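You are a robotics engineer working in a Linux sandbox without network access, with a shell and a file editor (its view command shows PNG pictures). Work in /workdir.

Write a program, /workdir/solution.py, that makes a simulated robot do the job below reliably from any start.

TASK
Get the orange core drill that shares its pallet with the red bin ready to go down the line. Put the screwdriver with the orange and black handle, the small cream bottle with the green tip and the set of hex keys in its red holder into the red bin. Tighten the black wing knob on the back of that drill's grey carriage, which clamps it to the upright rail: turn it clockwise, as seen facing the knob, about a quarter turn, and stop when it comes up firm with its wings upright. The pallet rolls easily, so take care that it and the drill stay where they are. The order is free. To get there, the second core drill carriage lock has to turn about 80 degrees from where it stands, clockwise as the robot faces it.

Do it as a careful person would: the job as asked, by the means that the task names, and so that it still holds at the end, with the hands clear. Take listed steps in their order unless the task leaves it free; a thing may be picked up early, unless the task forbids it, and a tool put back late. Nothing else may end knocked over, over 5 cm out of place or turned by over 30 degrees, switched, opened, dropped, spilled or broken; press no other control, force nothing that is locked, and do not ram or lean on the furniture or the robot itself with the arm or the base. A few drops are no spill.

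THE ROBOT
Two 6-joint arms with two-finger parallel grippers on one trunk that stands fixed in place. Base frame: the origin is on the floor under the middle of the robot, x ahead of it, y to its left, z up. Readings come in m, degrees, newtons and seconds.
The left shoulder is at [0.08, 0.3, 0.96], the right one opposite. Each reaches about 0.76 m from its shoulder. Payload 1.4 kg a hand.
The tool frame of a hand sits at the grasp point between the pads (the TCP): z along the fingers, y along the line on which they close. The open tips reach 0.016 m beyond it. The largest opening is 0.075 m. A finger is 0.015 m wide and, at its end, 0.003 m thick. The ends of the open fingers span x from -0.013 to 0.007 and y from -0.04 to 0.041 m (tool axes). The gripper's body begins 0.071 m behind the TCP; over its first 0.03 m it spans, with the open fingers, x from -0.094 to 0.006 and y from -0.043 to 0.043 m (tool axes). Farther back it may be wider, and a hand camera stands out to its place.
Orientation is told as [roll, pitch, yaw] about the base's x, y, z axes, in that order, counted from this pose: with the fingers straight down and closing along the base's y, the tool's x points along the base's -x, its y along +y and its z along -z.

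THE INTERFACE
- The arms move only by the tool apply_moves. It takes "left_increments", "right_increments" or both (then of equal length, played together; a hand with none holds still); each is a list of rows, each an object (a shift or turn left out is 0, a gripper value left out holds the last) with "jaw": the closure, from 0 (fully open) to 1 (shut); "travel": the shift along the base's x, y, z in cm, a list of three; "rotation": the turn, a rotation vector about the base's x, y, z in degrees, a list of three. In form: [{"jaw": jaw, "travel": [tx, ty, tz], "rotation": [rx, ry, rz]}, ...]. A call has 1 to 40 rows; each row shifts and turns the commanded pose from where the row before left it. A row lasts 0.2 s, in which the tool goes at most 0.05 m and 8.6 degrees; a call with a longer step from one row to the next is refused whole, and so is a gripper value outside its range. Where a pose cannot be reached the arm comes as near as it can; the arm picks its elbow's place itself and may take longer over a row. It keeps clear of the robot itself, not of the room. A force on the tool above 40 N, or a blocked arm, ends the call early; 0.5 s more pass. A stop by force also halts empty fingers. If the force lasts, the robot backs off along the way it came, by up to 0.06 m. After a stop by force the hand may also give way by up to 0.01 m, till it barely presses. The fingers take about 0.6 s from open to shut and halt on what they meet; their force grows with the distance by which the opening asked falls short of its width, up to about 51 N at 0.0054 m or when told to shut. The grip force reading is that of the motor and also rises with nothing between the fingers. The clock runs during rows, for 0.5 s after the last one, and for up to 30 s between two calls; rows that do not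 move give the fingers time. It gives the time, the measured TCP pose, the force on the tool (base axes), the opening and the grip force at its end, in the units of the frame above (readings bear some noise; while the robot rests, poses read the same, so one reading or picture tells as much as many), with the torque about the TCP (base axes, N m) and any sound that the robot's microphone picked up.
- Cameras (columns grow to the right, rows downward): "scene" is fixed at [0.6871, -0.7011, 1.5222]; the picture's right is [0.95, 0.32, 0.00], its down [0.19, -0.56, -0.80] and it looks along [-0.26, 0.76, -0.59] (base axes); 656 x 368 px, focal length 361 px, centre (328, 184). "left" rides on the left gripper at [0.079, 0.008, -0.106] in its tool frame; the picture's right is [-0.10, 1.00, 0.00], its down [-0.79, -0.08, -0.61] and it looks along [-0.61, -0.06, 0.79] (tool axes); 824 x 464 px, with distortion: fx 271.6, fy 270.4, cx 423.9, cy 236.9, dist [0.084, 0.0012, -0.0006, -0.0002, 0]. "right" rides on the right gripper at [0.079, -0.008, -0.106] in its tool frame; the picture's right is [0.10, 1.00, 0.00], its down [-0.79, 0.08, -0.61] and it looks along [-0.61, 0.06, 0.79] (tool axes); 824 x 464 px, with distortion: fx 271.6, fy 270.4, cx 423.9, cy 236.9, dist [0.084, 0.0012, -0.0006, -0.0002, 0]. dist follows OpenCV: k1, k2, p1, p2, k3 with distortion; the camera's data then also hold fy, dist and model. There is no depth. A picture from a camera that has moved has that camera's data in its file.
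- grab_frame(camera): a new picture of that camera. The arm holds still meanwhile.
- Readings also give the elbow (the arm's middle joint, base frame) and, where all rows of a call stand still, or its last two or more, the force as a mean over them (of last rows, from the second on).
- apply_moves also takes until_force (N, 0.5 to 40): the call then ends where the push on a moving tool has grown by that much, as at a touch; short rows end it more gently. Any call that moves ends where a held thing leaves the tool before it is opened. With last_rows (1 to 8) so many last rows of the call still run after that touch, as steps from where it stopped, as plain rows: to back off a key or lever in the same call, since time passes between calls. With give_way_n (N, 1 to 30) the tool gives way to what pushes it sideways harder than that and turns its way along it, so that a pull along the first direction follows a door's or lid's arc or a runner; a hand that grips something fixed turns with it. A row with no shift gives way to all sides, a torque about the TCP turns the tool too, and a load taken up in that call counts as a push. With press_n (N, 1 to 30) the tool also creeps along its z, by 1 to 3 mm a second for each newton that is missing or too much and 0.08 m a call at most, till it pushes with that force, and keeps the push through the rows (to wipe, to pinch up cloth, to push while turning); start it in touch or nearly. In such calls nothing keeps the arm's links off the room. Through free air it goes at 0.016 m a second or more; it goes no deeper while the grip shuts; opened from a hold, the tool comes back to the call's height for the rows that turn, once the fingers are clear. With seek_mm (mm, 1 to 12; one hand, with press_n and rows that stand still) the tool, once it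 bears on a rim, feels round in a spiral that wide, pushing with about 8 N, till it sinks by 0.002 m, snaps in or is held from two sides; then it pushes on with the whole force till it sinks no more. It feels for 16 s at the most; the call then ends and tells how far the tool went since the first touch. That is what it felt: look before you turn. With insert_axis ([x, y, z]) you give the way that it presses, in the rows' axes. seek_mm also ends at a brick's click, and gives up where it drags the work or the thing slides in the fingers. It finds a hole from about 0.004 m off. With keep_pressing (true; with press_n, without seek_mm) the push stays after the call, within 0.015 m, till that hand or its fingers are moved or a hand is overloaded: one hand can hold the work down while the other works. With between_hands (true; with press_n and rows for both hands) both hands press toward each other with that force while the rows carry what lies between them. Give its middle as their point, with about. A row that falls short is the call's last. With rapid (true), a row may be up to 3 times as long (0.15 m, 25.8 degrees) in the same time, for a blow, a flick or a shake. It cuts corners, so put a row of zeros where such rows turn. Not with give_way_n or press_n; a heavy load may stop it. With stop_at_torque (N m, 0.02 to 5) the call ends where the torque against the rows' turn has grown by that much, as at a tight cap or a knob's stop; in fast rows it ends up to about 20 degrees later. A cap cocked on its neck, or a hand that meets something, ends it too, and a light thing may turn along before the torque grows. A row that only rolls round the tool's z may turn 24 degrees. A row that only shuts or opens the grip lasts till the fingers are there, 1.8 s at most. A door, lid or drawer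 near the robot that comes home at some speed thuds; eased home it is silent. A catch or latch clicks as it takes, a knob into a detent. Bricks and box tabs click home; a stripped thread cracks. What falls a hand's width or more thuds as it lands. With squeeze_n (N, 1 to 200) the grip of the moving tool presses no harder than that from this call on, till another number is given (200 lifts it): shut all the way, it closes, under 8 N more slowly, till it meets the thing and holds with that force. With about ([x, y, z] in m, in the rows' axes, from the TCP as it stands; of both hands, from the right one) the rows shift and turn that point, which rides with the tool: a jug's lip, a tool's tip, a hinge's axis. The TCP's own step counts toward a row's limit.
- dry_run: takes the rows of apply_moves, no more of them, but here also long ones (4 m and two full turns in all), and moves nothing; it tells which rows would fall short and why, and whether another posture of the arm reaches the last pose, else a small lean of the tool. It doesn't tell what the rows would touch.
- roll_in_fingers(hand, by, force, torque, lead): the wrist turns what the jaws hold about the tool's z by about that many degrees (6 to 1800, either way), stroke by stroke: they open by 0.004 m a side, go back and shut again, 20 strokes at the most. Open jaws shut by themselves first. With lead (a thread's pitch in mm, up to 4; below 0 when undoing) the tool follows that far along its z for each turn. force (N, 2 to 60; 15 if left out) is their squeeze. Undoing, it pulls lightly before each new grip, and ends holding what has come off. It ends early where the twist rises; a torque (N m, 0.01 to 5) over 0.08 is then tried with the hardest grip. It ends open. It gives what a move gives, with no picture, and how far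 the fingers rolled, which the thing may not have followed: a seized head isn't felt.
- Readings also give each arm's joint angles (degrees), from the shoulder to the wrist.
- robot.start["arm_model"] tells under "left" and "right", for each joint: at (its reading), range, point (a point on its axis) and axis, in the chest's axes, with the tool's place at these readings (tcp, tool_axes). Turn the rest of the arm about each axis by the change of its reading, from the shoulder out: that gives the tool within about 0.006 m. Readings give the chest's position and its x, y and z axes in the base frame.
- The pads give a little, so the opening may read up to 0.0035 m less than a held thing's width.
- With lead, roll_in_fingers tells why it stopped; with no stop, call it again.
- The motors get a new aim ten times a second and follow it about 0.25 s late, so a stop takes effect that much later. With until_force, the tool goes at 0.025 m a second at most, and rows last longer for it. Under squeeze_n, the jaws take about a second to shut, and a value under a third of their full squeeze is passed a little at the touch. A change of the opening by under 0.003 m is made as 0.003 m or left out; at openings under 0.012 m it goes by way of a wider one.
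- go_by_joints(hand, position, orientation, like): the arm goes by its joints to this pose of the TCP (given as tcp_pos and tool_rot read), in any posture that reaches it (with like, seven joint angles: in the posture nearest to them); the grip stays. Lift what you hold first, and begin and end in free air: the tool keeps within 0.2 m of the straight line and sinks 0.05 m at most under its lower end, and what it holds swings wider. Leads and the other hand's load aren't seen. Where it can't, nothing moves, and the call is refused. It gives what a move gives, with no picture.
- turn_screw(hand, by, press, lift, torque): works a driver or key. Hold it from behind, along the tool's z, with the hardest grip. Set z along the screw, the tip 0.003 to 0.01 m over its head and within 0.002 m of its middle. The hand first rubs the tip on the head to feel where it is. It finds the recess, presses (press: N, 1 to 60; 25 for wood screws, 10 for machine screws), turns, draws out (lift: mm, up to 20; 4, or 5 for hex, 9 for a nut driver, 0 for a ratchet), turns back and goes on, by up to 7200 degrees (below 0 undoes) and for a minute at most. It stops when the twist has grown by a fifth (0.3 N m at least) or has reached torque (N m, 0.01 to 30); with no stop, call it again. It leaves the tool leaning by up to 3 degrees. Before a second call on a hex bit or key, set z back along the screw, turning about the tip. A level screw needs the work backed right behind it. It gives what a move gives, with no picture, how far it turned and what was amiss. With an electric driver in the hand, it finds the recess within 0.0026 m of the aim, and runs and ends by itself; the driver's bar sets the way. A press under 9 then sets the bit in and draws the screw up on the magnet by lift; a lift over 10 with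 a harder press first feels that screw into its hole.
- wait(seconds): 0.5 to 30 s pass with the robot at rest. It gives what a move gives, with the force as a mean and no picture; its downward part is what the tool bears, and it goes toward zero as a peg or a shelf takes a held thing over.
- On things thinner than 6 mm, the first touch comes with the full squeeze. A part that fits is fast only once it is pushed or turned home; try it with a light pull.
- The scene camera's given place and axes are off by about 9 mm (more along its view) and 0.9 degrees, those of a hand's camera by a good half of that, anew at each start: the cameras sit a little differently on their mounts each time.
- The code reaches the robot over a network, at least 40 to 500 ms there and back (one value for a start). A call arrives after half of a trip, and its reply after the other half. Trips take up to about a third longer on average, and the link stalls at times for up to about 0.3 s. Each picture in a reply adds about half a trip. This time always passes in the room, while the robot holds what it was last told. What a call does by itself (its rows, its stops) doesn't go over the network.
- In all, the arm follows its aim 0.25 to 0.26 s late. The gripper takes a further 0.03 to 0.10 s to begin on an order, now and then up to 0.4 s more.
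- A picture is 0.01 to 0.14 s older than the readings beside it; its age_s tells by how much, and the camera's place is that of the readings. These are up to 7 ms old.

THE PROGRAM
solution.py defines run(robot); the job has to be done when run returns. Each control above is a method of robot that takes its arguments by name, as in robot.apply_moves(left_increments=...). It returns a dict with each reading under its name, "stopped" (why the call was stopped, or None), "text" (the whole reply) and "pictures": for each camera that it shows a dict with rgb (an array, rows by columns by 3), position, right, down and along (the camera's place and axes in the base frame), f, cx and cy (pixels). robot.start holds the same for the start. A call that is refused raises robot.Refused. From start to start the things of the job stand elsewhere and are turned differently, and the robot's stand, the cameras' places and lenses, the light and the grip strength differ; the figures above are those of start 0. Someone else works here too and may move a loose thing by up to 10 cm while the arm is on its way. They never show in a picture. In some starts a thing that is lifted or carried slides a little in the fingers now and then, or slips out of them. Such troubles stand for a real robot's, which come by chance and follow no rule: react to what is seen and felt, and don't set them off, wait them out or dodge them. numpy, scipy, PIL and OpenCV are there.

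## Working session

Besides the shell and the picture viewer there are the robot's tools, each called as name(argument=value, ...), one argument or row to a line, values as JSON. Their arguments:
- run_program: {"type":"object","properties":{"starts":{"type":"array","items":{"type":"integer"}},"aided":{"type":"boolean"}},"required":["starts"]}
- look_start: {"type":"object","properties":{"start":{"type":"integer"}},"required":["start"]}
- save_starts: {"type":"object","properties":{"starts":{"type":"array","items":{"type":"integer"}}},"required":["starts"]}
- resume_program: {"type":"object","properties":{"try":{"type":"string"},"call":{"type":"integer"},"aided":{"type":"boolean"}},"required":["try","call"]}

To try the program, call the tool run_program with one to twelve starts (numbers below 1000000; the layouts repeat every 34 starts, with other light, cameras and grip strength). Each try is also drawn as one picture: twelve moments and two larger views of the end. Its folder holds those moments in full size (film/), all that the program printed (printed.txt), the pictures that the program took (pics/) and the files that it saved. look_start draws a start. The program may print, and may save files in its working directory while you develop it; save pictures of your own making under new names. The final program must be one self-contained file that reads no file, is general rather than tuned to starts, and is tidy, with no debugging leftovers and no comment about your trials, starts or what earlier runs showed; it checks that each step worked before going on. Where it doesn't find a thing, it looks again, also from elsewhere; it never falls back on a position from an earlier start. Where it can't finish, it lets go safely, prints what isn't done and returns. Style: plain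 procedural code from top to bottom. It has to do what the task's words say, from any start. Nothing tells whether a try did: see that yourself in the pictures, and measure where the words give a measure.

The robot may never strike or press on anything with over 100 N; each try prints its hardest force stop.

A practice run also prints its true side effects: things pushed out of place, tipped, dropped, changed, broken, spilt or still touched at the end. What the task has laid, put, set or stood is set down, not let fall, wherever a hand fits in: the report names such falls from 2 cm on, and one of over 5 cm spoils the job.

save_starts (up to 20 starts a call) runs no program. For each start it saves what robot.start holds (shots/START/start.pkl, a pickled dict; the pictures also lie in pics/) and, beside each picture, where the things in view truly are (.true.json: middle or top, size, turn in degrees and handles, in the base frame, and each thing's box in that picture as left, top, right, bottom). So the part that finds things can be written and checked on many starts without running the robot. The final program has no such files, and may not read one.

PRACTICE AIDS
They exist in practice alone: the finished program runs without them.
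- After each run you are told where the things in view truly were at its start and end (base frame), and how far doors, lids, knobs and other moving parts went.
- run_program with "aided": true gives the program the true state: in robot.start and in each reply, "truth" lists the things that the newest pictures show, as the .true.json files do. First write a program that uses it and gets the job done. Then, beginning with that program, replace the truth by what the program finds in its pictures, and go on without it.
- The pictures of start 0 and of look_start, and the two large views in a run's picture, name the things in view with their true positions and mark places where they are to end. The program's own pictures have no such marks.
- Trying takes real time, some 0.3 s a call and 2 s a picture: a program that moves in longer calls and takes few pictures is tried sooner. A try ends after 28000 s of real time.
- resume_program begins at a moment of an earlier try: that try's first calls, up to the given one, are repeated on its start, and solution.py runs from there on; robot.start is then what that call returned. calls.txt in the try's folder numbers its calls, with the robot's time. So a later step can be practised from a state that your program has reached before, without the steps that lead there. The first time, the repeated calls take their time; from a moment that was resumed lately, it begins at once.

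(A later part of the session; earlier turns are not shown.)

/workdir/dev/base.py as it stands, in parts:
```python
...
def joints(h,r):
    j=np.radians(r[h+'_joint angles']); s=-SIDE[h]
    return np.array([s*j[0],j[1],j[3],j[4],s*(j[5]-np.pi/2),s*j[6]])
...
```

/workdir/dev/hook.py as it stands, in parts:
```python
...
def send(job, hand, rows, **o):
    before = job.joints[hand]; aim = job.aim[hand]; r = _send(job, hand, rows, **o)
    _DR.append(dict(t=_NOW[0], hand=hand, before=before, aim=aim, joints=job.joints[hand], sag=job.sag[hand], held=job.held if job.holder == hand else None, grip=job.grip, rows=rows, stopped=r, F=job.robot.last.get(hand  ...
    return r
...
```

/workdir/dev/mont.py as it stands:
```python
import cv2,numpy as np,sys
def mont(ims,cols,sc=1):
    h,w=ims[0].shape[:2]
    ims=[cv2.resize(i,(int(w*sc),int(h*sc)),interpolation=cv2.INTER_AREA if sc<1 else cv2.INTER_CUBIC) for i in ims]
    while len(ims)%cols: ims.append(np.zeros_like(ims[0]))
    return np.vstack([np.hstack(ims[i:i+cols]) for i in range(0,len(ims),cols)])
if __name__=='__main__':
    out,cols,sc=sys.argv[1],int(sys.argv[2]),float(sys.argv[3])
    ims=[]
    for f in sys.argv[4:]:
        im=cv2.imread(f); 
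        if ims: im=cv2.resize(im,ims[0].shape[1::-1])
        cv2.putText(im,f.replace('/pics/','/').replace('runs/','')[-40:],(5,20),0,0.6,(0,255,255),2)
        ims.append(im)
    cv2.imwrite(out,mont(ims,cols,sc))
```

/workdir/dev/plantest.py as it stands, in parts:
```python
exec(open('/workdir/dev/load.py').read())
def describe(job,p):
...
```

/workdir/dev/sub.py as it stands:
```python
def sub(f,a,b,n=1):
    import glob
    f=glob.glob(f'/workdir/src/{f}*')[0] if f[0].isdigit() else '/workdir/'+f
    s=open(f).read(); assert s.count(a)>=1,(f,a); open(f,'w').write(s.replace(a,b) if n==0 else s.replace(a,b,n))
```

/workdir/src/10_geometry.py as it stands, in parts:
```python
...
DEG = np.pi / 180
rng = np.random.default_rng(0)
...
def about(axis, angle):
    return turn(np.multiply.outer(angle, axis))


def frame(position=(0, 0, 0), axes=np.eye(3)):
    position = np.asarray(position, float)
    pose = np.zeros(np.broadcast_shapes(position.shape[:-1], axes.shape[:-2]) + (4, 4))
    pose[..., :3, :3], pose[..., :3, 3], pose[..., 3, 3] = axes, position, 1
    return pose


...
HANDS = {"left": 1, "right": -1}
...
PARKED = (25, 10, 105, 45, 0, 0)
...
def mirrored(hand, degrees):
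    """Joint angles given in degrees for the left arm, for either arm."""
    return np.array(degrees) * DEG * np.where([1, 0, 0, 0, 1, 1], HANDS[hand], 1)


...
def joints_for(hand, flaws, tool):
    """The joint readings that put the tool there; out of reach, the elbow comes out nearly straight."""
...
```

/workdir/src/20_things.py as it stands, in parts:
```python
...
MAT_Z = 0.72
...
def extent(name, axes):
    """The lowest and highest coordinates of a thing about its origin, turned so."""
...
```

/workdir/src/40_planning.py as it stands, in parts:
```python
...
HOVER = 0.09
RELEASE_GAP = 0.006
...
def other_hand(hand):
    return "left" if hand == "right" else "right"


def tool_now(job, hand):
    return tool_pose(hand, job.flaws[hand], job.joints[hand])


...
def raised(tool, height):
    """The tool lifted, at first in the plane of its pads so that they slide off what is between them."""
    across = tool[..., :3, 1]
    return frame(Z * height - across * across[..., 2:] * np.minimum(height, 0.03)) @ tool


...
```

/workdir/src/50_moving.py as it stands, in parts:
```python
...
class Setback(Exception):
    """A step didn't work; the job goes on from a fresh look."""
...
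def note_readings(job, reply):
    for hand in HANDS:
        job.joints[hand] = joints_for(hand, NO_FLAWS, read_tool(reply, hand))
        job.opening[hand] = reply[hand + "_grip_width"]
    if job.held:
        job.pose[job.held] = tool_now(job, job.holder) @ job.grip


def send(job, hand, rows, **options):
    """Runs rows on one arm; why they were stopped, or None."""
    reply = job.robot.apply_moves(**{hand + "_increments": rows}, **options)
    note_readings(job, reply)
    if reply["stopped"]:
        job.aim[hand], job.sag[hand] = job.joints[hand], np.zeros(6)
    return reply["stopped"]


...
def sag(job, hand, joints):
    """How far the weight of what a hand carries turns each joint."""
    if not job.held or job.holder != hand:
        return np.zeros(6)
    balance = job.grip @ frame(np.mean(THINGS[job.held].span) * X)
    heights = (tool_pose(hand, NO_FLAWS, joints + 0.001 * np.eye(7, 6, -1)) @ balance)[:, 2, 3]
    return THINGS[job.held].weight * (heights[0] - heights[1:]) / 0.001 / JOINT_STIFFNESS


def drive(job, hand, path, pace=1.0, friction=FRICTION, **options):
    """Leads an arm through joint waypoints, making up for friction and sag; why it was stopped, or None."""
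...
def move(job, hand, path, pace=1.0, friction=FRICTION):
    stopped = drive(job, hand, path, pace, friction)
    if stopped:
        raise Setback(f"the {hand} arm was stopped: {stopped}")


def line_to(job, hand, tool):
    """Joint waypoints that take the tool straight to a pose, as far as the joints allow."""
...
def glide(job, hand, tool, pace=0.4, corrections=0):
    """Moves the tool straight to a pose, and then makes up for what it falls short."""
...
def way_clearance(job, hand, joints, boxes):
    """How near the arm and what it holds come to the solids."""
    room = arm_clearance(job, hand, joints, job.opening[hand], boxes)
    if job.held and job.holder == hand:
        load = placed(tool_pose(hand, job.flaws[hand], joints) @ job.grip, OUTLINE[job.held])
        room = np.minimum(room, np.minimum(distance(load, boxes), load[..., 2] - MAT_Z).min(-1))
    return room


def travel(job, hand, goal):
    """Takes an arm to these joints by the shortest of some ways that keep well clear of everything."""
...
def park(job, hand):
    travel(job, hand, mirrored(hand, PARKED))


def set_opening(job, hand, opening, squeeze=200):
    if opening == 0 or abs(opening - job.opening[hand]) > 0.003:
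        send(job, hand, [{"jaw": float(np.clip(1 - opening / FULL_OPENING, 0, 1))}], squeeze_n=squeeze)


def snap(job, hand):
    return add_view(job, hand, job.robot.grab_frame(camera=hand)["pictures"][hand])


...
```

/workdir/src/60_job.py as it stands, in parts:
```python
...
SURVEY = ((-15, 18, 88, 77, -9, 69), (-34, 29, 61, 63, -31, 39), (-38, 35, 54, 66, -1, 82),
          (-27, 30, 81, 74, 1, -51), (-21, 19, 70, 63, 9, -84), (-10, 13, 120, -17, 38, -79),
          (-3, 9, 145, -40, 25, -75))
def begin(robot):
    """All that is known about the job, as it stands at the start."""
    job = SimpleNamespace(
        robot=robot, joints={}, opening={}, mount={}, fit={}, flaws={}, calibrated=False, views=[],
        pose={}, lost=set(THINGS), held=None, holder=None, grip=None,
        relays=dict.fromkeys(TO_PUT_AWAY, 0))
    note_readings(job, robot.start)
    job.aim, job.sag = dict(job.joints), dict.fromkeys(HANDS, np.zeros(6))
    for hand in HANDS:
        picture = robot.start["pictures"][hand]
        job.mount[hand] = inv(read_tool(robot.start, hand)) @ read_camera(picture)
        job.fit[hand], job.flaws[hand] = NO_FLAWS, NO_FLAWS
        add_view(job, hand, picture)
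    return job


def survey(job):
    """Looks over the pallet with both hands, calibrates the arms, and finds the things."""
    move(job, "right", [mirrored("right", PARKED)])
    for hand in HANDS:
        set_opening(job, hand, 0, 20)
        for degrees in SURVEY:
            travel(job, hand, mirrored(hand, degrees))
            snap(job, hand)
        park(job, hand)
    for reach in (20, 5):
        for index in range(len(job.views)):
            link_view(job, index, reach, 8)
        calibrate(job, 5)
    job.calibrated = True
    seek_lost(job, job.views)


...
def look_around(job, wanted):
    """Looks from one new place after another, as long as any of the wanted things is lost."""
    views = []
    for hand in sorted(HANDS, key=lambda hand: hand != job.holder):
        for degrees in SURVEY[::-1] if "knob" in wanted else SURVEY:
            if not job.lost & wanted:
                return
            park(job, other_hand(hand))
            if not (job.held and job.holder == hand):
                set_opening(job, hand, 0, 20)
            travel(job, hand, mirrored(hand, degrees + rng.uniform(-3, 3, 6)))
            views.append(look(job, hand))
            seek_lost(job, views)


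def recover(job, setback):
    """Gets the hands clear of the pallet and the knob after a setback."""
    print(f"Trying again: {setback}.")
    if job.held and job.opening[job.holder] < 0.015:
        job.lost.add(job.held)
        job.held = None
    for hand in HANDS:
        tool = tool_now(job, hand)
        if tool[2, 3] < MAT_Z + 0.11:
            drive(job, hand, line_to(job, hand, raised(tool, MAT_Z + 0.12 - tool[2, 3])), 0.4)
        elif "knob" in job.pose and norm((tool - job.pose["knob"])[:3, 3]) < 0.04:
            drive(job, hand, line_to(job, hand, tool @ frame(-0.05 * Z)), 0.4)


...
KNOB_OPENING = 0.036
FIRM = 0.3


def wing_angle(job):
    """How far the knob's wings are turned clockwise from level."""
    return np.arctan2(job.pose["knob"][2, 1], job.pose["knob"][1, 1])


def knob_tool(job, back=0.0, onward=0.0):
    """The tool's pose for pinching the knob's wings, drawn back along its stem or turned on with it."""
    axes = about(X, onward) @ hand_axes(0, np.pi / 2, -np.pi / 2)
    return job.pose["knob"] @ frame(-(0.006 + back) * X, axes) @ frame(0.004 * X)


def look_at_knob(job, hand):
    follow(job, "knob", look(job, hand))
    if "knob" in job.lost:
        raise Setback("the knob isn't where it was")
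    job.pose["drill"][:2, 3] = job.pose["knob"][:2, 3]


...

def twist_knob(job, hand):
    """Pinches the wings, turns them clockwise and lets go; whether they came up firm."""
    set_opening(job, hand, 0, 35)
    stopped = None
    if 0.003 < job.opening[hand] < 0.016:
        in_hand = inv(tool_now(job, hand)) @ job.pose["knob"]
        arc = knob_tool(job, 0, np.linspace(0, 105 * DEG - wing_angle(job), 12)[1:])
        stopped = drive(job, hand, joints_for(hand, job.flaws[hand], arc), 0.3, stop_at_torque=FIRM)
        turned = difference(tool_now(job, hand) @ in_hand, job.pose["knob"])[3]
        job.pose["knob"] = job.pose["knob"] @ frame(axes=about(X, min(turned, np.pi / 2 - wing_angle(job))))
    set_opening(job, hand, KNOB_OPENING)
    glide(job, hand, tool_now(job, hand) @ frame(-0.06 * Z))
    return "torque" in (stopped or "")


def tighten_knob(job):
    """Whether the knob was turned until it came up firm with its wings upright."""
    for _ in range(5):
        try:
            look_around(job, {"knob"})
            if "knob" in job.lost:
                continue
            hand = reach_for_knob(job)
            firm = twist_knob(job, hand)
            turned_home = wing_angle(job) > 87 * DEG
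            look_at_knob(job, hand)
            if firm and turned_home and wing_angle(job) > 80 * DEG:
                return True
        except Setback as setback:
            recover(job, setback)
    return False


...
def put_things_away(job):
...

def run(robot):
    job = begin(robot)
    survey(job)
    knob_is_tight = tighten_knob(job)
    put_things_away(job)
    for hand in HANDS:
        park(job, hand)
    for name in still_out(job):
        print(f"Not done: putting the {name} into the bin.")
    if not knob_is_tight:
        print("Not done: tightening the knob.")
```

```bash
cd /workdir; cp -r src old/src3; cat > /tmp/e.py <<'E'
import sys; sys.path.insert(0,'/workdir/dev')
from sub import sub
sub('50','''        job.opening[hand] = reply[hand + "_grip_width"]
''','''        job.opening[hand], job.torque[hand] = reply[hand + "_grip_width"], reply[hand + "_torque"]
''')
sub('50','''    reply = job.robot.apply_moves(**{hand + "_increments": rows}, **options)
    note_readings''','''    try:
        reply = job.robot.apply_moves(**{hand + "_increments": rows}, **options)
    except job.robot.Refused as refusal:
        raise Setback(f"a move was refused: {refusal}") from refusal
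    note_readings''')
sub('60','''robot=robot, joints={}, opening={}, mount''','''robot=robot, joints={}, opening={}, torque={}, mount''')
sub('60','''    move(job, "right", [mirrored("right", PARKED)])
    for hand in HANDS:
        set_opening(job, hand, 0, 20)
        for degrees in SURVEY:
            travel(job, hand, mirrored(hand, degrees))
            snap(job, hand)
        park(job, hand)
    for reach''','''    drive(job, "right", [mirrored("right", PARKED)])
    for hand in HANDS:
        for degrees in SURVEY:
            try:
                go_to_lookout(job, hand, degrees)
                snap(job, hand)
            except Setback as setback:
                recover(job, setback)
    for reach''')
sub('60','''def survey(job):''','''def go_to_lookout(job, hand, degrees):
    """Takes an arm to these joint angles, with its fingers shut so that they hide little."""
    park(job, other_hand(hand))
    if hand != job.holder and job.opening[hand] > 0.003:
        set_opening(job, hand, 0, 20)
    travel(job, hand, mirrored(hand, degrees))


def survey(job):''')
sub('60','''            park(job, other_hand(hand))
            if not (job.held and job.holder == hand):
                set_opening(job, hand, 0, 20)
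            travel(job, hand, mirrored(hand, degrees + rng.uniform(-3, 3, 6)))
''','''            go_to_lookout(job, hand, degrees + rng.uniform(-3, 3, 6))
''')
sub('60','''        job.lost.add(job.held)
        job.held = None''','''        job.lost.add(job.held)
        job.held = job.holder = None''')
sub('60','''    job.held = None
    move(job, hand, [job.joints[hand]])''','''    job.held = job.holder = None
    move(job, hand, [job.joints[hand]])''')
sub('50','''    if not job.held or job.holder != hand:''','''    if hand != job.holder:''')
sub('50','''    if job.held and job.holder == hand:''','''    if hand == job.holder:''')
sub('60','''FIRM = 0.3
''','''FIRM = 0.35
# The wings' angles at which the torque is felt.
TWIST_STAGES = np.r_[25, 50, 75:112:4] * DEG
''')
s=open('/workdir/src/60_job.py').read()
a=s.index('def twist_knob'); b=s.index('def tighten_knob')
s=s[:a]+'''def twist_knob(job, hand):
    """Pinches the wings, turns them clockwise and lets go; whether they came up firm near upright."""
    set_opening(job, hand, 0, 35)
    start, turned, firm = wing_angle(job), 0.0, False
    for stage in TWIST_STAGES[TWIST_STAGES > min(start, np.pi / 2)]:
        if firm or not 0.003 < job.opening[hand] < 0.016:
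            break
        arc = knob_tool(job, 0, np.linspace(turned, stage - start, 5)[1:])
        stopped = drive(job, hand, joints_for(hand, job.flaws[hand], arc), 0.4, stop_at_torque=2 * FIRM)
        turned, firm = stage - start, bool(stopped) or -job.torque[hand][0] > FIRM
    set_opening(job, hand, KNOB_OPENING)
    job.pose["knob"] = job.pose["knob"] @ frame(axes=about(X, min(turned, np.pi / 2 - start)))
    glide(job, hand, tool_now(job, hand) @ frame(-0.06 * Z))
    return firm and start + turned > 85 * DEG


'''+s[b:]
open('/workdir/src/60_job.py','w').write(s)
sub('60','''            turned_home = wing_angle(job) > 87 * DEG
            look_at_knob(job, hand)
            if firm and turned_home and wing_angle(job) > 80 * DEG:''','''            look_at_knob(job, hand)
            if firm and wing_angle(job) > 82 * DEG:''')
sub('60','''def run(robot):
    job = begin(robot)
    survey(job)
    knob_is_tight = tighten_knob(job)
    put_things_away(job)
    for hand in HANDS:
        park(job, hand)
''','''def withdraw(job):
    """Sets down whatever is still held, right where it is, and parks the arms."""
    if job.held:
        hand, pose = job.holder, job.pose[job.held]
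        height = pose[2, 3] + extent(job.held, pose[:3, :3])[0][2] - MAT_Z
        drive(job, hand, line_to(job, hand, frame(-height * Z) @ tool_now(job, hand)), 0.3, until_force=10)
        job.held = job.holder = None
        set_opening(job, hand, job.opening[hand] + 2 * RELEASE_GAP)
        drive(job, hand, line_to(job, hand, raised(tool_now(job, hand), HOVER)), 0.4)
    for hand in HANDS:
        park(job, hand)


def run(robot):
    job, knob_is_tight = begin(robot), False
    try:
        survey(job)
        knob_is_tight = tighten_knob(job)
        put_things_away(job)
        withdraw(job)
    except Setback as setback:
        print(f"Stopping here: {setback}.")
''')
E
python /tmp/e.py; sed -i 's/if job.holder == hand else None/if job.holder == hand else None/' dev/hook.py; cat dev/build.sh; dev/build.sh hook; python -c "import solution" ; rm -f log.txt; cat dev/plantest.py | head -50
```

```text
#!/bin/bash
cd /workdir; python - "$@" <<'P'
import glob,sys
s='\n\n\n'.join(open(f).read().strip('\n') for f in sorted(glob.glob('src/*.py')))+'\n'
if sys.argv[1:]: s+=''.join(open(f'dev/{a}.py').read() for a in sys.argv[1:])
open('solution.py','w').write(s); compile(s,'s','exec'); print(len(s.split('\n')),'lines')
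P
1534 lines
exec(open('/workdir/dev/load.py').read())
def describe(job,p):
    tool=job.pose[p.name]@inv(p.grip); t2=p.spot@inv(seated(p.grip)); tilt=np.degrees(np.arctan2(-tool[2,0],-tool[2,2]))
    drop=p.spot[2,3]+extent(p.name,p.goal.rest)[0][2]-MAT_Z-.003*p.goal.into_bin
    return f"{p.name[:3]}{p.hand[0].upper()}>{'BIN' if p.goal.into_bin else 'mat'} c{p.cost:.0f} t{tilt:.0f}"+(f' drop{drop*1000:.0f}' if drop>0.007 else '')
def settle(p):
    a=p.spot[:3,0]; R=p.spot[:3,:3] if a[2]>.7 else about(Z,np.arctan2(a[1],a[0]))@p.goal.rest
    return frame([*p.spot[:2,3],MAT_Z+.003*p.goal.into_bin-extent(p.name,R)[0][2]],R)
def make(s): return SimpleNamespace(pose=true_poses(s),lost=set(),held=None,flaws={h:NO_FLAWS for h in HANDS},joints={h:mirrored(h,PARKED) for h in HANDS},relays={n:0 for n in TO_PUT_AWAY})
if __name__=='__main__':
  for s in eval(sys.argv[1]):
    job=make(s); o=[]; t=time.time()
    for k in range(10):
        todo=[n for n in TO_PUT_AWAY if not in_bin(job,n)]
        if not todo: break
        p=plan_next(job,todo)
        if p is None: o.append('STUCK'); break
        o.append(describe(job,p)); job.pose[p.name]=settle(p); job.relays[p.name]+=not p.goal.into_bin
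    print(s,f'{time.time()-t:.0f}s',' | '.join(o),flush=True)
```

run_program(
  starts=[9,10,17,21,30,2],
  aided=true,
)

```text
start 9: the program ran to its end; ended at 617 s after 283 calls; force stops 2, the hardest at 40 N; side effects: none; picture: runs/011_start9/film.png
truly, at the start (base frame, m): hex key set middle [0.687, 0.031, 0.734], turned 87.0 degrees; parts bin middle [0.525, 0.132, 0.755], turned -164.0 degrees; threadlock bottle middle [0.674, -0.089, 0.782], turned 70.0 degrees; cross screwdriver middle [0.492, -0.226, 0.735], turned -64.0 degrees; second core drill carriage lock middle [0.704, -0.042, 1.094], turned to 90.0 degrees (shut 0.0, open 180.0)
truly, at the end (base frame, m): hex key set middle [0.519, -0.214, 0.734], turned 148.0 degrees; parts bin middle [0.519, 0.13, 0.755], turned -165.0 degrees; threadlock bottle middle [0.461, -0.089, 0.782], turned 25.0 degrees; cross screwdriver middle [0.524, 0.141, 0.739], turned 136.0 degrees; second core drill carriage lock middle [0.704, -0.043, 1.093], turned to 180.0 degrees (shut 0.0, open 180.0)
truly, parts that move: second core drill carriage lock turns from 0 (shut) to 180 (open) degrees: 90 at the start, 90 to 180 on the way, 180 at the end; second core drill feed shaft turns from 0 (shut) to 360 (open) degrees: 1.3 at the start, 1.3 to 2.6 on the way, 2.6 at the end; second core drill switch turns from -25 (shut) to 25 (open) degrees: -25 at the start, -25 to -25 on the way, -25 at the end; second core drill carriage slides from 0 (shut) to 256 (open) mm: -0.3 at the start, -0.6 to -0.3 on the way, -0.6 at the end; second pallet turntable turns from 0 (shut) to 360 (open) degrees: -0 at the start, -0 to 0.3 on the way, 0.3 at the end; conveyor roller turns from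 0 (shut) to 360 (open) degrees: -0 at the start, -0.6 to -0 on the way, -0.6 at the end; conveyor roller turns from 0 (shut) to 360 (open) degrees: -0 at the start, -0.7 to -0 on the way, -0.7 at the end; third core drill carriage lock turns from 0 (shut) to 180 (open) degrees: 0 at the start, 0 to 0 on the way, 0 at the end
Trying again: the left arm was stopped: stopped in row 5 (left hand): the force on the tool passed its limit at 40 N (the readings are from after the stop); the commanded pose is now the measured one.
Trying again: the fingers missed the hex keys.
Trying again: the left arm was stopped: stopped in row 3 (left hand): the force on the tool passed its limit at 40 N (the readings are from after the stop); the commanded pose is now the measured one.
Trying again: the place of the bottle has changed.
Trying again: the place of the bottle has changed.
Trying again: something was in the way of the hex keys.
Trying again: something was in the way of the hex keys.
Trying again: something was in the way of the hex keys.
Trying again: something was in the way of the hex keys.
Trying again: something was in the way of the hex keys.
Trying again: something was in the way of the hex keys.
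Trying again: something was in the way of the hex keys.
Trying again: something was in the way of the hex keys.
Trying again: something was in the way of the hex keys.
Trying again: something was in the way of the hex keys.
Trying again: something was in the way of the hex keys.
Trying again: something was in the way of the hex keys.
Trying again: something was in the way of the hex keys.
Trying again: something was in the way of the hex keys.
Trying again: something was in the way of the hex keys.
Trying again: something was in the way of the hex keys.
Trying again: something was in the way of the hex keys.
Trying again: something was in the way of the hex keys.
Not done: putting the hex keys into the bin.
Not done: putting the bottle into the bin.

start 10: the program ran to its end; ended at 317 s after 159 calls; force stops 0; side effects: none; picture: runs/011_start10/film.png
truly, at the start (base frame, m): hex key set middle [0.546, 0.02, 0.734], turned 153.0 degrees; parts bin middle [0.587, 0.208, 0.755], turned 141.0 degrees; threadlock bottle middle [0.59, -0.13, 0.782], turned -121.0 degrees; cross screwdriver middle [0.651, -0.145, 0.735], turned -92.0 degrees; second core drill carriage lock middle [0.704, 0.008, 1.094], turned to 90.0 degrees (shut 0.0, open 180.0)
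truly, at the end (base frame, m): hex key set middle [0.63, 0.249, 0.744], turned 159.0 degrees; parts bin middle [0.587, 0.208, 0.755], turned 141.0 degrees; threadlock bottle middle [0.563, 0.162, 0.786], turned -34.0 degrees; cross screwdriver middle [0.593, 0.211, 0.739], turned 18.0 degrees; second core drill carriage lock middle [0.704, 0.008, 1.093], turned to 180.0 degrees (shut 0.0, open 180.0)
truly, parts that move: second core drill carriage lock turns from 0 (shut) to 180 (open) degrees: 90 at the start, 90 to 180 on the way, 180 at the end; second core drill feed shaft turns from 0 (shut) to 360 (open) degrees: 1.3 at the start, 1.3 to 2.6 on the way, 2.6 at the end; second core drill switch turns from -25 (shut) to 25 (open) degrees: -25 at the start, -25 to -25 on the way, -25 at the end; second core drill carriage slides from 0 (shut) to 256 (open) mm: -0.3 at the start, -0.5 to -0.3 on the way, -0.5 at the end; second pallet turntable turns from 0 (shut) to 360 (open) degrees: -0 at the start, -0 to -0 on the way, -0 at the end; second core drill water valve turns from 0 (shut) to 80 (open) degrees: 0 at the start, 0 to 0.1 on the way, 0.1 at the end; third core drill carriage lock turns from 0 (shut) to 180 (open) degrees: 0 at the start, 0 to 0 on the way, 0 at the end; second core drill spindle turns from 0 (shut) to 360 (open) degrees: 0 at the start, 0 to 0 on the way, -0 at the end

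start 17: the program ran to its end; ended at 627 s after 287 calls; force stops 0; side effects: none; picture: runs/011_start17/film.png
truly, at the start (base frame, m): hex key set middle [0.603, -0.066, 0.734], turned -3.0 degrees; parts bin middle [0.657, 0.088, 0.755], turned 88.0 degrees; threadlock bottle middle [0.473, -0.123, 0.782], turned -73.0 degrees; cross screwdriver middle [0.55, -0.338, 0.735], turned -8.0 degrees; second core drill carriage lock middle [0.704, -0.092, 1.094], turned to 90.0 degrees (shut 0.0, open 180.0)
truly, at the end (base frame, m): hex key set middle [0.696, 0.076, 0.753], turned 3.0 degrees; parts bin middle [0.66, 0.086, 0.755], turned 88.0 degrees; threadlock bottle middle [0.473, -0.123, 0.782], turned -73.0 degrees; cross screwdriver middle [0.671, 0.082, 0.739], turned 31.0 degrees; second core drill carriage lock middle [0.704, -0.092, 1.093], turned to 179.9 degrees (shut 0.0, open 180.0); core drill middle [0.85, 0.565, 1.13], turned -2.0 degrees
truly, parts that move: second core drill carriage lock turns from 0 (shut) to 180 (open) degrees: 90 at the start, 90 to 180 on the way, 179.9 at the end; second core drill feed shaft turns from 0 (shut) to 360 (open) degrees: 1.3 at the start, 1.3 to 2.7 on the way, 2.7 at the end; second core drill switch turns from -25 (shut) to 25 (open) degrees: -25 at the start, -25 to -25 on the way, -25 at the end; second core drill carriage slides from 0 (shut) to 256 (open) mm: -0.3 at the start, -0.6 to -0.3 on the way, -0.6 at the end; second pallet turntable turns from 0 (shut) to 360 (open) degrees: -0 at the start, -0.2 to 0.1 on the way, -0.2 at the end; conveyor roller turns from 0 (shut) to 360 (open) degrees: -0 at the start, -1.7 to -0 on the way, -1.7 at the end; conveyor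 roller turns from 0 (shut) to 360 (open) degrees: -0 at the start, -1.7 to -0 on the way, -1.7 at the end; third core drill carriage lock turns from 0 (shut) to 180 (open) degrees: 0 at the start, 0 to 0 on the way, 0 at the end
Trying again: something was in the way of the hex keys.
Trying again: something was in the way of the hex keys.
Trying again: something was in the way of the hex keys.
Trying again: something was in the way of the hex keys.
Trying again: something was in the way of the hex keys.
Trying again: something was in the way of the hex keys.
Trying again: something was in the way of the hex keys.
Trying again: something was in the way of the hex keys.
Trying again: something was in the way of the hex keys.
Trying again: something was in the way of the hex keys.
Trying again: something was in the way of the hex keys.
Trying again: something was in the way of the hex keys.
Trying again: something was in the way of the hex keys.
Trying again: something was in the way of the hex keys.
Trying again: something was in the way of the hex keys.
Trying again: something was in the way of the hex keys.
Trying again: something was in the way of the hex keys.
Trying again: something was in the way of the hex keys.
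Trying again: something was in the way of the hex keys.
Trying again: something was in the way of the hex keys.
Trying again: something was in the way of the hex keys.
Trying again: something was in the way of the hex keys.
Trying again: something was in the way of the hex keys.
Not done: putting the bottle into the bin.

start 21: the program ran to its end; ended at 244 s after 117 calls; force stops 0; side effects: none; picture: runs/011_start21/film.png
truly, at the start (base frame, m): hex key set middle [0.648, -0.006, 0.734], turned -44.0 degrees; parts bin middle [0.529, 0.184, 0.755], turned -53.0 degrees; threadlock bottle middle [0.534, -0.174, 0.782], turned 115.0 degrees; cross screwdriver middle [0.58, -0.1, 0.735], turned 0.0 degrees; second core drill carriage lock middle [0.704, 0.008, 1.094], turned to 90.0 degrees (shut 0.0, open 180.0)
truly, at the end (base frame, m): hex key set middle [0.575, 0.213, 0.746], turned -35.0 degrees; parts bin middle [0.529, 0.183, 0.755], turned -53.0 degrees; threadlock bottle middle [0.468, 0.178, 0.786], turned 169.0 degrees; cross screwdriver middle [0.536, 0.189, 0.739], turned 68.0 degrees; second core drill carriage lock middle [0.704, 0.007, 1.093], turned to 180.0 degrees (shut 0.0, open 180.0)
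truly, parts that move: second core drill carriage lock turns from 0 (shut) to 180 (open) degrees: 90 at the start, 90 to 180 on the way, 180 at the end; second core drill feed shaft turns from 0 (shut) to 360 (open) degrees: 1.3 at the start, 1.3 to 2.4 on the way, 2.4 at the end; second core drill switch turns from -25 (shut) to 25 (open) degrees: -25 at the start, -25 to -25 on the way, -25 at the end; second core drill carriage slides from 0 (shut) to 256 (open) mm: -0.3 at the start, -0.6 to -0.3 on the way, -0.6 at the end; second core drill water valve turns from 0 (shut) to 80 (open) degrees: 0 at the start, 0 to 0.1 on the way, 0.1 at the end; second pallet turntable turns from 0 (shut) to 360 (open) degrees: -0 at the start, -0 to 0.1 on the way, 0.1 at the end; conveyor roller turns from 0 (shut) to 360 (open) degrees: -0 at the start, -0 to -0 on the way, -0 at the end; third core drill carriage lock turns from 0 (shut) to 180 (open) degrees: 0 at the start, 0 to 0 on the way, 0 at the end

start 30: the program ran to its end; ended at 248 s after 120 calls; force stops 0; side effects: none; picture: runs/011_start30/film.png
truly, at the start (base frame, m): hex key set middle [0.596, -0.075, 0.734], turned -5.0 degrees; parts bin middle [0.516, 0.05, 0.755], turned -96.0 degrees; threadlock bottle middle [0.503, -0.094, 0.782], turned -112.0 degrees; cross screwdriver middle [0.546, -0.286, 0.735], turned 48.0 degrees; second core drill carriage lock middle [0.704, -0.092, 1.094], turned to 90.0 degrees (shut 0.0, open 180.0)
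truly, at the end (base frame, m): hex key set middle [0.503, 0.081, 0.738], turned 0.0 degrees; parts bin middle [0.516, 0.05, 0.755], turned -96.0 degrees; threadlock bottle middle [0.55, 0.021, 0.786], turned -156.0 degrees; cross screwdriver middle [0.523, 0.044, 0.739], turned 21.0 degrees; second core drill carriage lock middle [0.704, -0.092, 1.093], turned to 180.0 degrees (shut 0.0, open 180.0)
truly, parts that move: second core drill carriage lock turns from 0 (shut) to 180 (open) degrees: 90 at the start, 90 to 180 on the way, 180 at the end; second core drill feed shaft turns from 0 (shut) to 360 (open) degrees: 1.3 at the start, 1.3 to 2.4 on the way, 2.4 at the end; second core drill switch turns from -25 (shut) to 25 (open) degrees: -25 at the start, -25 to -25 on the way, -25 at the end; second core drill carriage slides from 0 (shut) to 256 (open) mm: -0.3 at the start, -0.6 to -0.3 on the way, -0.6 at the end; conveyor roller turns from 0 (shut) to 360 (open) degrees: -0 at the start, -0.1 to -0 on the way, -0 at the end; conveyor roller turns from 0 (shut) to 360 (open) degrees: -0 at the start, -0.1 to -0 on the way, -0 at the end; second pallet turntable turns from 0 (shut) to 360 (open) degrees: -0 at the start, -0 to 0.1 on the way, 0 at the end; third core drill carriage lock turns from 0 (shut) to 180 (open) degrees: 0 at the start, 0 to 0 on the way, 0 at the end

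start 2: the program ran to its end; ended at 250 s after 125 calls; force stops 0; side effects: none; picture: runs/011_start2/film.png
truly, at the start (base frame, m): hex key set middle [0.598, -0.003, 0.734], turned -24.0 degrees; parts bin middle [0.558, 0.133, 0.755], turned -91.0 degrees; threadlock bottle middle [0.495, -0.013, 0.782], turned 129.0 degrees; cross screwdriver middle [0.536, -0.22, 0.735], turned 118.0 degrees; second core drill carriage lock middle [0.704, -0.042, 1.094], turned to 90.0 degrees (shut 0.0, open 180.0)
truly, at the end (base frame, m): hex key set middle [0.524, 0.136, 0.746], turned -96.0 degrees; parts bin middle [0.558, 0.133, 0.755], turned -90.0 degrees; threadlock bottle middle [0.632, 0.16, 0.786], turned 145.0 degrees; cross screwdriver middle [0.564, 0.144, 0.739], turned 148.0 degrees; second core drill carriage lock middle [0.704, -0.042, 1.093], turned to 180.0 degrees (shut 0.0, open 180.0)
truly, parts that move: second core drill carriage lock turns from 0 (shut) to 180 (open) degrees: 90 at the start, 90 to 180 on the way, 180 at the end; second core drill feed shaft turns from 0 (shut) to 360 (open) degrees: 1.3 at the start, 1.3 to 2.3 on the way, 2.3 at the end; second core drill switch turns from -25 (shut) to 25 (open) degrees: -25 at the start, -25 to -25 on the way, -25 at the end; second core drill carriage slides from 0 (shut) to 256 (open) mm: -0.3 at the start, -0.6 to -0.3 on the way, -0.6 at the end; second pallet turntable turns from 0 (shut) to 360 (open) degrees: -0 at the start, -0 to 0.1 on the way, 0 at the end; third core drill carriage lock turns from 0 (shut) to 180 (open) degrees: 0 at the start, 0 to 0 on the way, 0 at the end; conveyor roller turns from 0 (shut) to 360 (open) degrees: -0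 at the start, -0 to -0 on the way, -0 at the end; second core drill spindle turns from 0 (shut) to 360 (open) degrees: 0 at the start, 0 to 0 on the way, -0 at the end
Trying again: something was in the way of the bottle.
```

```bash
cd /workdir; grep -v "^\[ *[0-9]*\]   fit\|  search" runs/011_start9/log.txt | cut -c1-190 | sed -n '14,105p'
```

```text
[  100]    TRUTH moved knob [0. 0. 0.] tilt None 161.2
[  101]    TRUTH moved knob [0. 0. 0.] tilt None 165.7
[  103]    TRUTH moved knob [0. 0. 0.] tilt None 169.4
[  104]    TRUTH moved knob [0. 0. 0.] tilt None 173.7
[  106]    TRUTH moved knob [0. 0. 0.] tilt None 177.1
[  108]    TRUTH moved knob [0. 0. 0.] tilt None 180.0
[  111]   jaw right 36 -> 36.4
[  112]   glide right [ 622.9  -43.8 1089.5] err [-0.3  0.9 -1. ] 0.6 F [5.9, 2.8, 0.2] w 36.4
[  112] look 18 right links 0 play 0.0: bin -15,-2,0 -0.3 | knob -16,-0,-2 -0.0 | bott -15,-1,0 | hex  -16,0,0 -1.3 | scre -18,-1,1 -2.2 
[  112]   knob knob -17,1,-0 -0.1 true 180.0
[  112] PLAN call 53 screwdriver right bin=True cost 4.9 tilt 13 open 52 spot [506.4 131.5 744.7] drop 6
[  115]   jaw right 52 -> 51.3
[  119] look 19 right links 6 play 0.7: bin -15,-2,0 -0.3 | knob -17,1,-0 -0.1 | bott -12,-1,0 | hex  -16,0,0 -1.3 | scre -15,0,1 -1.4 
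[  122]   glide right [ 462.9 -192.   781. ] err [-1.2 -1.2 -0.8] 0.2 F [-0.4, 0.6, 1.6] w 51.3
[  122] look 20 right links 6 play 0.4: bin -15,-2,0 -0.3 | knob -17,1,-0 -0.1 | bott -10,-1,0 | hex  -16,0,0 -1.3 | scre -14,-0,1 -1.3 
[  126]   glide right [ 462.8 -192.8  741.1] err [-0.5  0.1 -1.7] 0.2 F [-3.2, -0.9, 1.5] w 51.3
[  128]   jaw right 0 -> 30.2
[  130]   glide right [ 464.3 -192.1  829.8] err [0.5 0.6 0.1] 0.2 F [0.7, -0.4, -2.3] w 30.2
[  139] look 21 right links 1 play 0.6: bin -13,2,0 -0.4 | knob -17,1,-0 -0.1 | bott -10,-1,0 | hex  -16,0,0 -1.3 | scre -14,1,2 0.9 grip [-34.1   0.2  13.5]
[  139] PLAN call 64 screwdriver right bin=True cost 3.8 tilt 13 open 52 spot [507.7 135.3 745.2] drop 6
[  144]   glide right [533.1 109.3 824.9] err [-2.4 -1.6 -6.5] 0.8 F [10.0, 7.6, -0.2] w 29.9
[  148]   glide right [533.1 109.3 749.9] err [ 2.  -0.3  3.2] 0.5 F [-6.3, -4.6, 2.1] w 29.5
[  151]    TRUTH moved screwdriver [ 3.  5. -8.] tilt 19 
[  151]   jaw right 42 -> 42.5
[  152]   glide right [530.7 105.3 780.3] err [-0.1 -4.6 -3.7] 0.8 F [6.4, 4.5, -1.0] w 42.7
[  154]   glide right [530.6 100.7 836.6] err [-0.3 -1.2 -1.4] 0.1 F [0.1, 0.3, -2.0] w 42.7
[  154] look 22 right links 3 play 0.7: bin -12,1,0 -0.0 | knob -17,1,-0 -0.1 | bott -10,-1,0 | hex  -16,0,0 -1.3 | scre -16,8,-19 1.3 
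[  154] PLAN call 74 hex keys left bin=False cost 19.9 tilt 50 open 61 spot [ 532.6 -200.6  733.9] drop -0
[  167]   jaw left 61 -> 61.2
[  172] look 23 left links 0 play 0.0: bin -11,-1,0 0.5 | knob -17,1,-0 -0.1 | bott -10,-1,0 | hex  -9,-4,0 -1.4 | scre -14,6,-19 1.9 
[  175]   glide left [672.7  68.6 782.9] err [3.2 0.1 2. ] 0.7 F [-10.9, 2.2, 1.4] w 61.2
[  175] look 24 left links 1 play 0.2: bin -9,-2,0 0.4 | knob -17,1,-0 -0.1 | bott -7,-1,0 | hex  -6,-5,0 -1.6 | scre -13,5,-19 1.7 
[  179]    TRUTH moved bin [-4.  0.  0.] tilt 0 
[  179]    TRUTH moved screwdriver [-4. -1.  0.] tilt 19 
[  179]    STOPPED stopped in row 5 (left hand): the force on the tool passed its limit at 40 N (the readings are from after the stop); the commanded pose is now the measured one
[  179] SETBACK call 81 the left arm was stopped: stopped in row 5 (left hand): the force on the tool passed its limit at 40 N (the readings are from after the stop); the commanded pose is n
[  181] PLAN call 82 bottle right bin=False cost 2.3 tilt 52 open 71 spot [451.3 -97.5 782. ] drop -1
[  188]   jaw right 71 -> 71.6
[  193] look 25 right links 6 play 0.8: bin -5,-2,0 1.4 | knob -17,1,-0 -0.1 | bott -9,1,0 | hex  -14,-1,0 -0.5 | scre -9,6,-19 2.7 
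[  196]   glide right [663.3 -88.  811.1] err [-2.1  2.2 -1.1] 1.2 F [-0.6, -0.2, 0.8] w 71.6
[  196] look 26 right links 6 play 1.0: bin -5,-2,0 1.4 | knob -17,1,-0 -0.1 | bott -10,0,0 | hex  -13,0,0 0.6 | scre -9,6,-19 2.7 
[  200]   glide right [662.3 -89.1 771.1] err [-0.1 -0.6  0. ] 0.6 F [-0.4, 0.3, -0.4] w 71.6
[  202]   jaw right 0 -> 37.1
[  204]   glide right [662.1 -90.2 859.6] err [1.4 0.5 0.4] 0.1 F [2.8, 0.9, -2.6] w 37.1
[  208] look 27 right links 6 play 0.7: bin -7,1,0 0.8 | knob -17,1,-0 -0.1 | bott 0,6,-4 | hex  -12,-1,0 -0.5 | scre -10,9,-19 2.1 grip [-11.4  14.3  -0.3]
[  208] PLAN call 94 bottle right bin=False cost 1.4 tilt 52 open 71 spot [451.3 -97.1 782. ] drop -1
[  212] look 28 right links 6 play 1.1: bin -7,1,0 0.7 | knob -17,1,-0 -0.1 | bott 2,6,-1 | hex  -12,-1,0 -0.6 | scre -10,9,-19 2.0 grip [-11.6  14.7   0.8]
[  212] PLAN call 96 bottle right bin=False cost 1.4 tilt 52 open 71 spot [451.3 -96.7 782. ] drop -1
[  216]   glide right [ 437.3 -100.4  845.1] err [-0.5  0.1 -0.7] 0.2 F [2.0, 0.3, -2.2] w 37.1
[  220]   glide right [ 437.3 -100.4  770.1] err [ 1.7 -0.1  0.9] 0.6 F [-1.5, 0.4, 3.7] w 37.1
[  223]    TRUTH moved bottle [3. 5. 0.] tilt 10 
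[  223]   jaw right 50 -> 50.0
[  224]   glide right [ 434.  -105.7  799.5] err [2.4 1.2 0.9] 0.3 F [2.1, 3.2, -3.3] w 50.0
[  226]    TRUTH moved bottle [ 5.  9. -3.] tilt 0 
[  226]   glide right [ 436.3 -104.5  860.4] err [1.1 1.1 0.1] 0.5 F [-0.1, 0.2, -2.0] w 50.0
[  226] look 29 right links 6 play 0.6: bin -7,1,0 0.7 | knob -17,1,-0 -0.1 | bott -7,-3,0 | hex  -12,-0,0 -0.7 | scre -10,9,-19 2.0 
[  226] PLAN call 105 hex keys left bin=False cost 22.3 tilt 49 open 59 spot [600.1 -51.3 733.8] drop -0
[  236]   jaw left 59 -> 61.2
[  240] look 30 left links 1 play 0.2: bin -8,-3,0 -0.4 | knob -17,1,-0 -0.1 | bott -10,-1,0 | hex  -7,-4,0 -1.0 | scre -12,5,-19 1.0 
[  244]   glide left [673.9  67.8 782.9] err [11.3 -1.6 27. ] 3.8 F [-4.9, 0.7, 1.5] w 61.2
[  244] look 31 left links 3 play 0.5: bin -10,-5,0 -0.6 | knob -17,1,-0 -0.1 | bott -10,-2,0 | hex  -5,-6,0 -0.7 | scre -14,3,-19 -0.7 
[  252]   glide left [682.   67.8 744.5] err [15.9 -5.3 30.1] 5.5 F [8.6, -2.8, 0.4] w 61.0
[  255]   jaw left 0 -> 0.0
[  257]   jaw left 59 -> 58.9
[  257] SETBACK call 115 the fingers missed the hex keys
[  263]   jaw left 0 -> 0.0
[  265]    STOPPED stopped in row 3 (left hand): the force on the tool passed its limit at 40 N (the readings are from after the stop); the commanded pose is now the measured one
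[  265] SETBACK call 118 the left arm was stopped: stopped in row 3 (left hand): the force on the tool passed its limit at 40 N (the readings are from after the stop); the commanded pose is 
[  269] look 32 left links 0 play 0.0: bin -64,34,0 0.3 | knob -17,2,-0 -0.1 | bott -10,-2,0 | hex  -82,41,0 -1.3 | scre -57,14,-19 1.1 
[  269] PLAN call 120 hex keys left bin=True cost 8.2 tilt 48 open 61 spot [452.9 141.2 742.6] drop 6
[  274]   jaw left 61 -> 61.0
[  278] look 33 left links 3 play 0.9: bin -23,3,0 8.0 | knob -17,2,-0 -0.1 | bott 12,-8,0 | hex  -110,37,0 10.7 | scre -15,-15,-19 8.8 
[  278] SETBACK call 123 the place of the bottle has changed
[  278] PLAN call 123 hex keys left bin=True cost 6.9 tilt 37 open 67 spot [497.9 133.1 743.7] drop 7
[  283]   jaw left 67 -> 67.0
[  286] look 34 left links 1 play 0.5: bin -18,-1,0 4.9 | knob -17,2,-0 -0.1 | bott -10,3,0 | hex  -11,-4,0 -1.6 | scre -13,-14,-16 3.0 
[  286] SETBACK call 126 the place of the bottle has changed
[  286] PLAN call 126 hex keys left bin=False cost 21.5 tilt 50 open 65 spot [ 492.7 -213.6  734.1] drop 0
[  286]   jaw left 65 -> 67.0
[  296] look 35 left links 2 play 0.4: bin -15,-3,0 4.7 | knob -17,2,-0 -0.1 | bott -9,2,0 | hex  -9,-3,0 -1.7 | scre -11,-15,-16 2.8 
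[  300]   glide left [673.4  64.1 782.9] err [ 2.5 -0.3 12.7] 1.7 F [-8.9, 1.9, 0.8] w 67.0
[  300] look 36 left links 5 play 0.4: bin -16,-4,0 3.9 | knob -17,2,-0 -0.1 | bott -10,2,0 | hex  -8,-3,0 -1.7 | scre -11,-17,-16 2.0 
[  306]   glide left [679.1  66.4 744.1] err [0.8 0.2 7.3] 1.1 F [6.0, -1.5, -0.9] w 67.0
[  308]    TRUTH moved hex keys [ 5. -1.  3.] tilt 9 
[  308]   jaw left 0 -> 36.2
[  310]   glide left [672.4  66.1 835.2] err [ 7.3 -2.  25.3] 3.0 F [-7.2, 1.6, -3.1] w 35.8
[  317] look 37 left links 6 play 0.9: bin -16,-3,0 3.9 | knob -17,2,-0 -0.1 | bott -10,-0,0 | hex  -10,-4,2 -2.7 | scre -11,-17,-16 2.0 grip [-20.2  -0.3  38.5]
[  317] PLAN call 137 hex keys left bin=False cost 5.2 tilt 50 open 65 spot [ 498.8 -218.   733.5] drop -0
[  324]   glide left [ 468.1 -189.6  820.4] err [ 4.  -0.5  7.9] 1.4 F [1.6, -1.8, 0.5] w 35.6
[  329]   glide left [ 468.1 -189.6  745.4] err [ 6.3 -4.2 17. ] 2.2 F [-2.7, 4.0, 0.6] w 35.6
[  329] SETBACK call 142 something was in the way of the hex keys
[  333] look 38 left links 6 play 1.3: bin -16,-3,0 3.9 | knob -17,2,-0 -0.1 | bott -10,0,0 | hex  -9,-7,7 -4.7 | scre -11,-17,-16 2.0 grip [-20.1  -0.8  39.4]
```

```bash
cd /workdir; grep -A32 "PLAN.*hex" runs/011_start17/log.txt | cut -c1-190 | head -34; echo; grep -B12 -A16 SETBACK runs/011_start2/log.txt | cut -c1-190
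```

```text
[  202] PLAN call 96 hex keys left bin=True cost 4.4 tilt 45 open 59 spot [656.7  93.2 743.8] drop 7
[  207]   jaw left 59 -> 59.2
[  210] look 27 left links 6 play 0.4: bin -6,7,0 0.7 | knob -11,10,-1 0.3 | bott -10,9,0 | hex  -8,5,0 -0.1 | scre 2,7,-20 1.4 
[  214]   glide left [576.6 -59.8 778.8] err [-0.7  0.5 -1.8] 0.2 F [-0.4, -1.2, 2.8] w 59.2
[  214] look 28 left links 6 play 0.8: bin -6,7,0 0.7 | knob -11,10,-1 0.3 | bott -10,9,0 | hex  -7,5,0 -0.5 | scre 2,7,-20 1.4 
[  218]   glide left [577.6 -60.1 738.8] err [ 1.2  0.1 -0.9] 0.1 F [0.7, -0.7, 1.1] w 59.2
[  221]   jaw left 0 -> 36.0
[  223]   glide left [578.7 -59.9 827.6] err [ 3.4 -1.5  2.4] 1.0 F [-0.6, 0.7, -4.1] w 36.0
[  229] look 29 left links 2 play 0.4: bin -5,7,0 1.0 | knob -11,10,-1 0.3 | bott -10,9,0 | hex  -7,7,0 -1.4 | scre 6,6,-20 2.1 grip [-9.   0.  15.1]
[  229] PLAN call 108 hex keys left bin=True cost 2.1 tilt 45 open 59 spot [659.8  93.9 745.1] drop 8
[  234]   glide left [642.7  92.5 824.1] err [-1.7  0.5 -3.1] 0.4 F [-0.4, 1.2, -1.7] w 36.0
[  239]   glide left [642.7  92.5 749.1] err [ 9.8 -6.  19.4] 2.9 F [-6.9, 2.4, 4.9] w 35.7
[  239] SETBACK call 113 something was in the way of the hex keys
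[  245] look 30 left links 4 play 0.9: bin -5,6,0 1.1 | knob -11,10,-1 0.3 | bott -10,9,0 | hex  -8,6,3 1.5 | scre 6,5,-20 2.4 grip [-9.   0.3 15.2]
[  245] PLAN call 116 hex keys left bin=True cost 1.9 tilt 44 open 59 spot [660.8  92.5 745. ] drop 8
[  248]   glide left [643.8  90.7 824.4] err [-1.2 -0.2  0.3] 0.2 F [-4.5, 1.7, -0.8] w 35.7
[  253]   glide left [643.8  90.7 749.4] err [11.2 -4.  19.8] 3.3 F [-3.1, 1.0, 4.6] w 35.7
[  253] SETBACK call 119 something was in the way of the hex keys
[  260] look 31 left links 3 play 0.5: bin -4,6,0 1.1 | knob -11,10,-1 0.3 | bott -10,9,0 | hex  -7,6,3 0.6 | scre 6,4,-20 1.5 grip [-9.6  0.7 15. ]
[  260] PLAN call 122 hex keys left bin=True cost 1.8 tilt 44 open 59 spot [661.4  92.4 745.1] drop 8
[  265]   glide left [644.2  90.  824.1] err [ 0.8 -1.8  0.6] 0.4 F [-6.9, 2.5, -0.9] w 35.7
[  268]    TRUTH moved screwdriver [ 2. -2.  0.] tilt 10 
[  270]   glide left [644.2  90.  749.1] err [11.4 -3.5 20.9] 3.2 F [-4.6, 1.4, 3.9] w 35.7
[  270] SETBACK call 127 something was in the way of the hex keys
[  276] look 32 left links 4 play 0.5: bin -4,6,0 1.3 | knob -11,10,-1 0.3 | bott -10,9,0 | hex  -7,6,3 1.2 | scre 7,5,-20 1.7 grip [-9.1  0.4 15.6]
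[  276] PLAN call 130 hex keys left bin=True cost 1.8 tilt 44 open 59 spot [662.9  91.4 744.8] drop 8
[  280]   glide left [645.5  89.6 824.2] err [0.9 0.7 0.4] 0.4 F [0.0, 0.1, 0.2] w 35.7
[  285]   glide left [645.5  89.6 749.2] err [ 9.5 -2.5 20.3] 2.8 F [-4.8, 1.1, 5.3] w 35.7
[  285] SETBACK call 134 something was in the way of the hex keys
[  291] look 33 left links 6 play 0.8: bin -1,6,0 1.1 | knob -11,10,-1 0.3 | bott -10,9,0 | hex  -8,6,2 0.8 | scre 7,4,-21 0.7 grip [-9.2  0.5 15.6]
[  291] PLAN call 137 hex keys left bin=True cost 1.7 tilt 44 open 59 spot [666.6  91.7 744.6] drop 8
[  297]   glide left [649.1  89.7 823.6] err [1.  0.2 0.6] 0.3 F [-6.1, 2.4, -1.0] w 35.7
[  302]   glide left [649.1  89.7 748.6] err [10.  -2.7 19.6] 2.7 F [-4.5, 2.4, 4.3] w 35.7
[  302] SETBACK call 142 something was in the way of the hex keys

[  190] PLAN call 96 bottle left bin=True cost 2.8 tilt 40 open 60 spot [613.7 158.3 787. ] drop 2
[  195]   jaw left 60 -> 59.7
[  200] look 27 left links 6 play 0.4: bin -2,-2,0 -0.7 | knob -11,-1,-1 -0.6 | bott -5,-4,0 | hex  -4,-3,-3 -3.5 | scre -2,-2,-3 -1.9 
[  203]   glide left [487.7 -16.3 820.8] err [-0.7  1.3 -0.7] 0.3 F [1.1, -0.8, 2.5] w 59.7
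[  203] look 28 left links 6 play 0.3: bin -3,-4,0 -0.9 | knob -11,-1,-1 -0.6 | bott -4,-4,0 | hex  -5,-4,-1 -4.0 | scre -3,-4,-3 -2.0 
[  208]   glide left [488.6 -16.5 780.8] err [-0.4  1.3 -1. ] 0.2 F [-1.7, 1.1, -1.5] w 59.7
[  210]   jaw left 0 -> 37.1
[  213]   glide left [489.1 -15.7 870.8] err [ 1.7 -0.2  1.3] 0.4 F [0.2, -0.2, -3.2] w 37.1
[  218] look 29 left links 6 play 0.5: bin -4,-3,0 -0.8 | knob -11,-1,-1 -0.6 | bott -7,-3,15 | hex  -5,-3,-1 -4.0 | scre -3,-3,-3 -1.1 grip [2.3 1.8 0.5]
[  218] PLAN call 108 bottle left bin=True cost 1.3 tilt 40 open 60 spot [615.6 157.1 787. ] drop 2
[  221]   glide left [617.3 155.5 864. ] err [ 0.4 -0.9 -1.1] 0.3 F [-7.0, 2.7, -0.3] w 37.1
[  225]   glide left [617.3 155.5 789. ] err [ 8.9 -0.6 15. ] 2.5 F [2.0, -0.8, 4.5] w 37.1
[  225] SETBACK call 111 something was in the way of the bottle
[  230] look 30 left links 6 play 1.0: bin -4,-2,0 -0.4 | knob -11,-1,-1 -0.6 | bott -9,-2,13 | hex  -6,-3,-1 -3.6 | scre -3,-2,-3 -0.5 grip [6.1 1.3 0.6]
[  230] PLAN call 114 bottle left bin=True cost 1.4 tilt 40 open 60 spot [615.  158.4 787. ] drop 2
[  236]   glide left [619.1 157.9 866.7] err [ 0.8 -1.4  1.9] 0.5 F [5.5, -1.4, -1.2] w 37.1
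[  240]   glide left [619.1 157.9 791.7] err [ 5.9 -1.5 11.6] 1.6 F [-9.4, 2.7, 5.4] w 37.1
[  242]   jaw left 50 -> 49.9
[  243]   glide left [614.8 158.8 811.2] err [-1.3 -0.7 -0.2] 0.4 F [-3.9, 1.9, -1.3] w 49.9
[  244]   glide left [613.5 158.2 871. ] err [-2.2  0.8 -0.8] 0.1 F [-0.8, -0.1, -1.9] w 49.9
[  244] look 31 left links 6 play 0.8: bin -3,-2,0 -1.0 | knob -11,-1,-1 -0.6 | bott 6,-4,-4 | hex  -5,-2,-1 -4.1 | scre -4,-2,-3 -1.0 
[  244] PLAN none
[  250] END bin -3,-2,0 -1.0 | knob -11,-1,-1 -0.6 | bott 6,-4,-4 | hex  -5,-2,-1 -4.1 | scre -4,-2,-3 -1.0 real 611 cpu 56 views 32
```

```bash
cd /workdir; ls runs/011_start9/film; python dev/mont.py out/a.png 2 0.9 runs/011_start9/look024.jpg runs/011_start9/look031.jpg runs/011_start9/look036.jpg runs/011_start9/look038.jpg runs/011_start2/look029.jpg runs/011_start17/look027.jpg
```

```text
00_0s.png
01_27s.png
02_53s.png
03_88s.png
04_112s.png
05_147s.png
06_212s.png
07_265s.png
08_337s.png
09_417s.png
10_518s.png
11_617s.png
```

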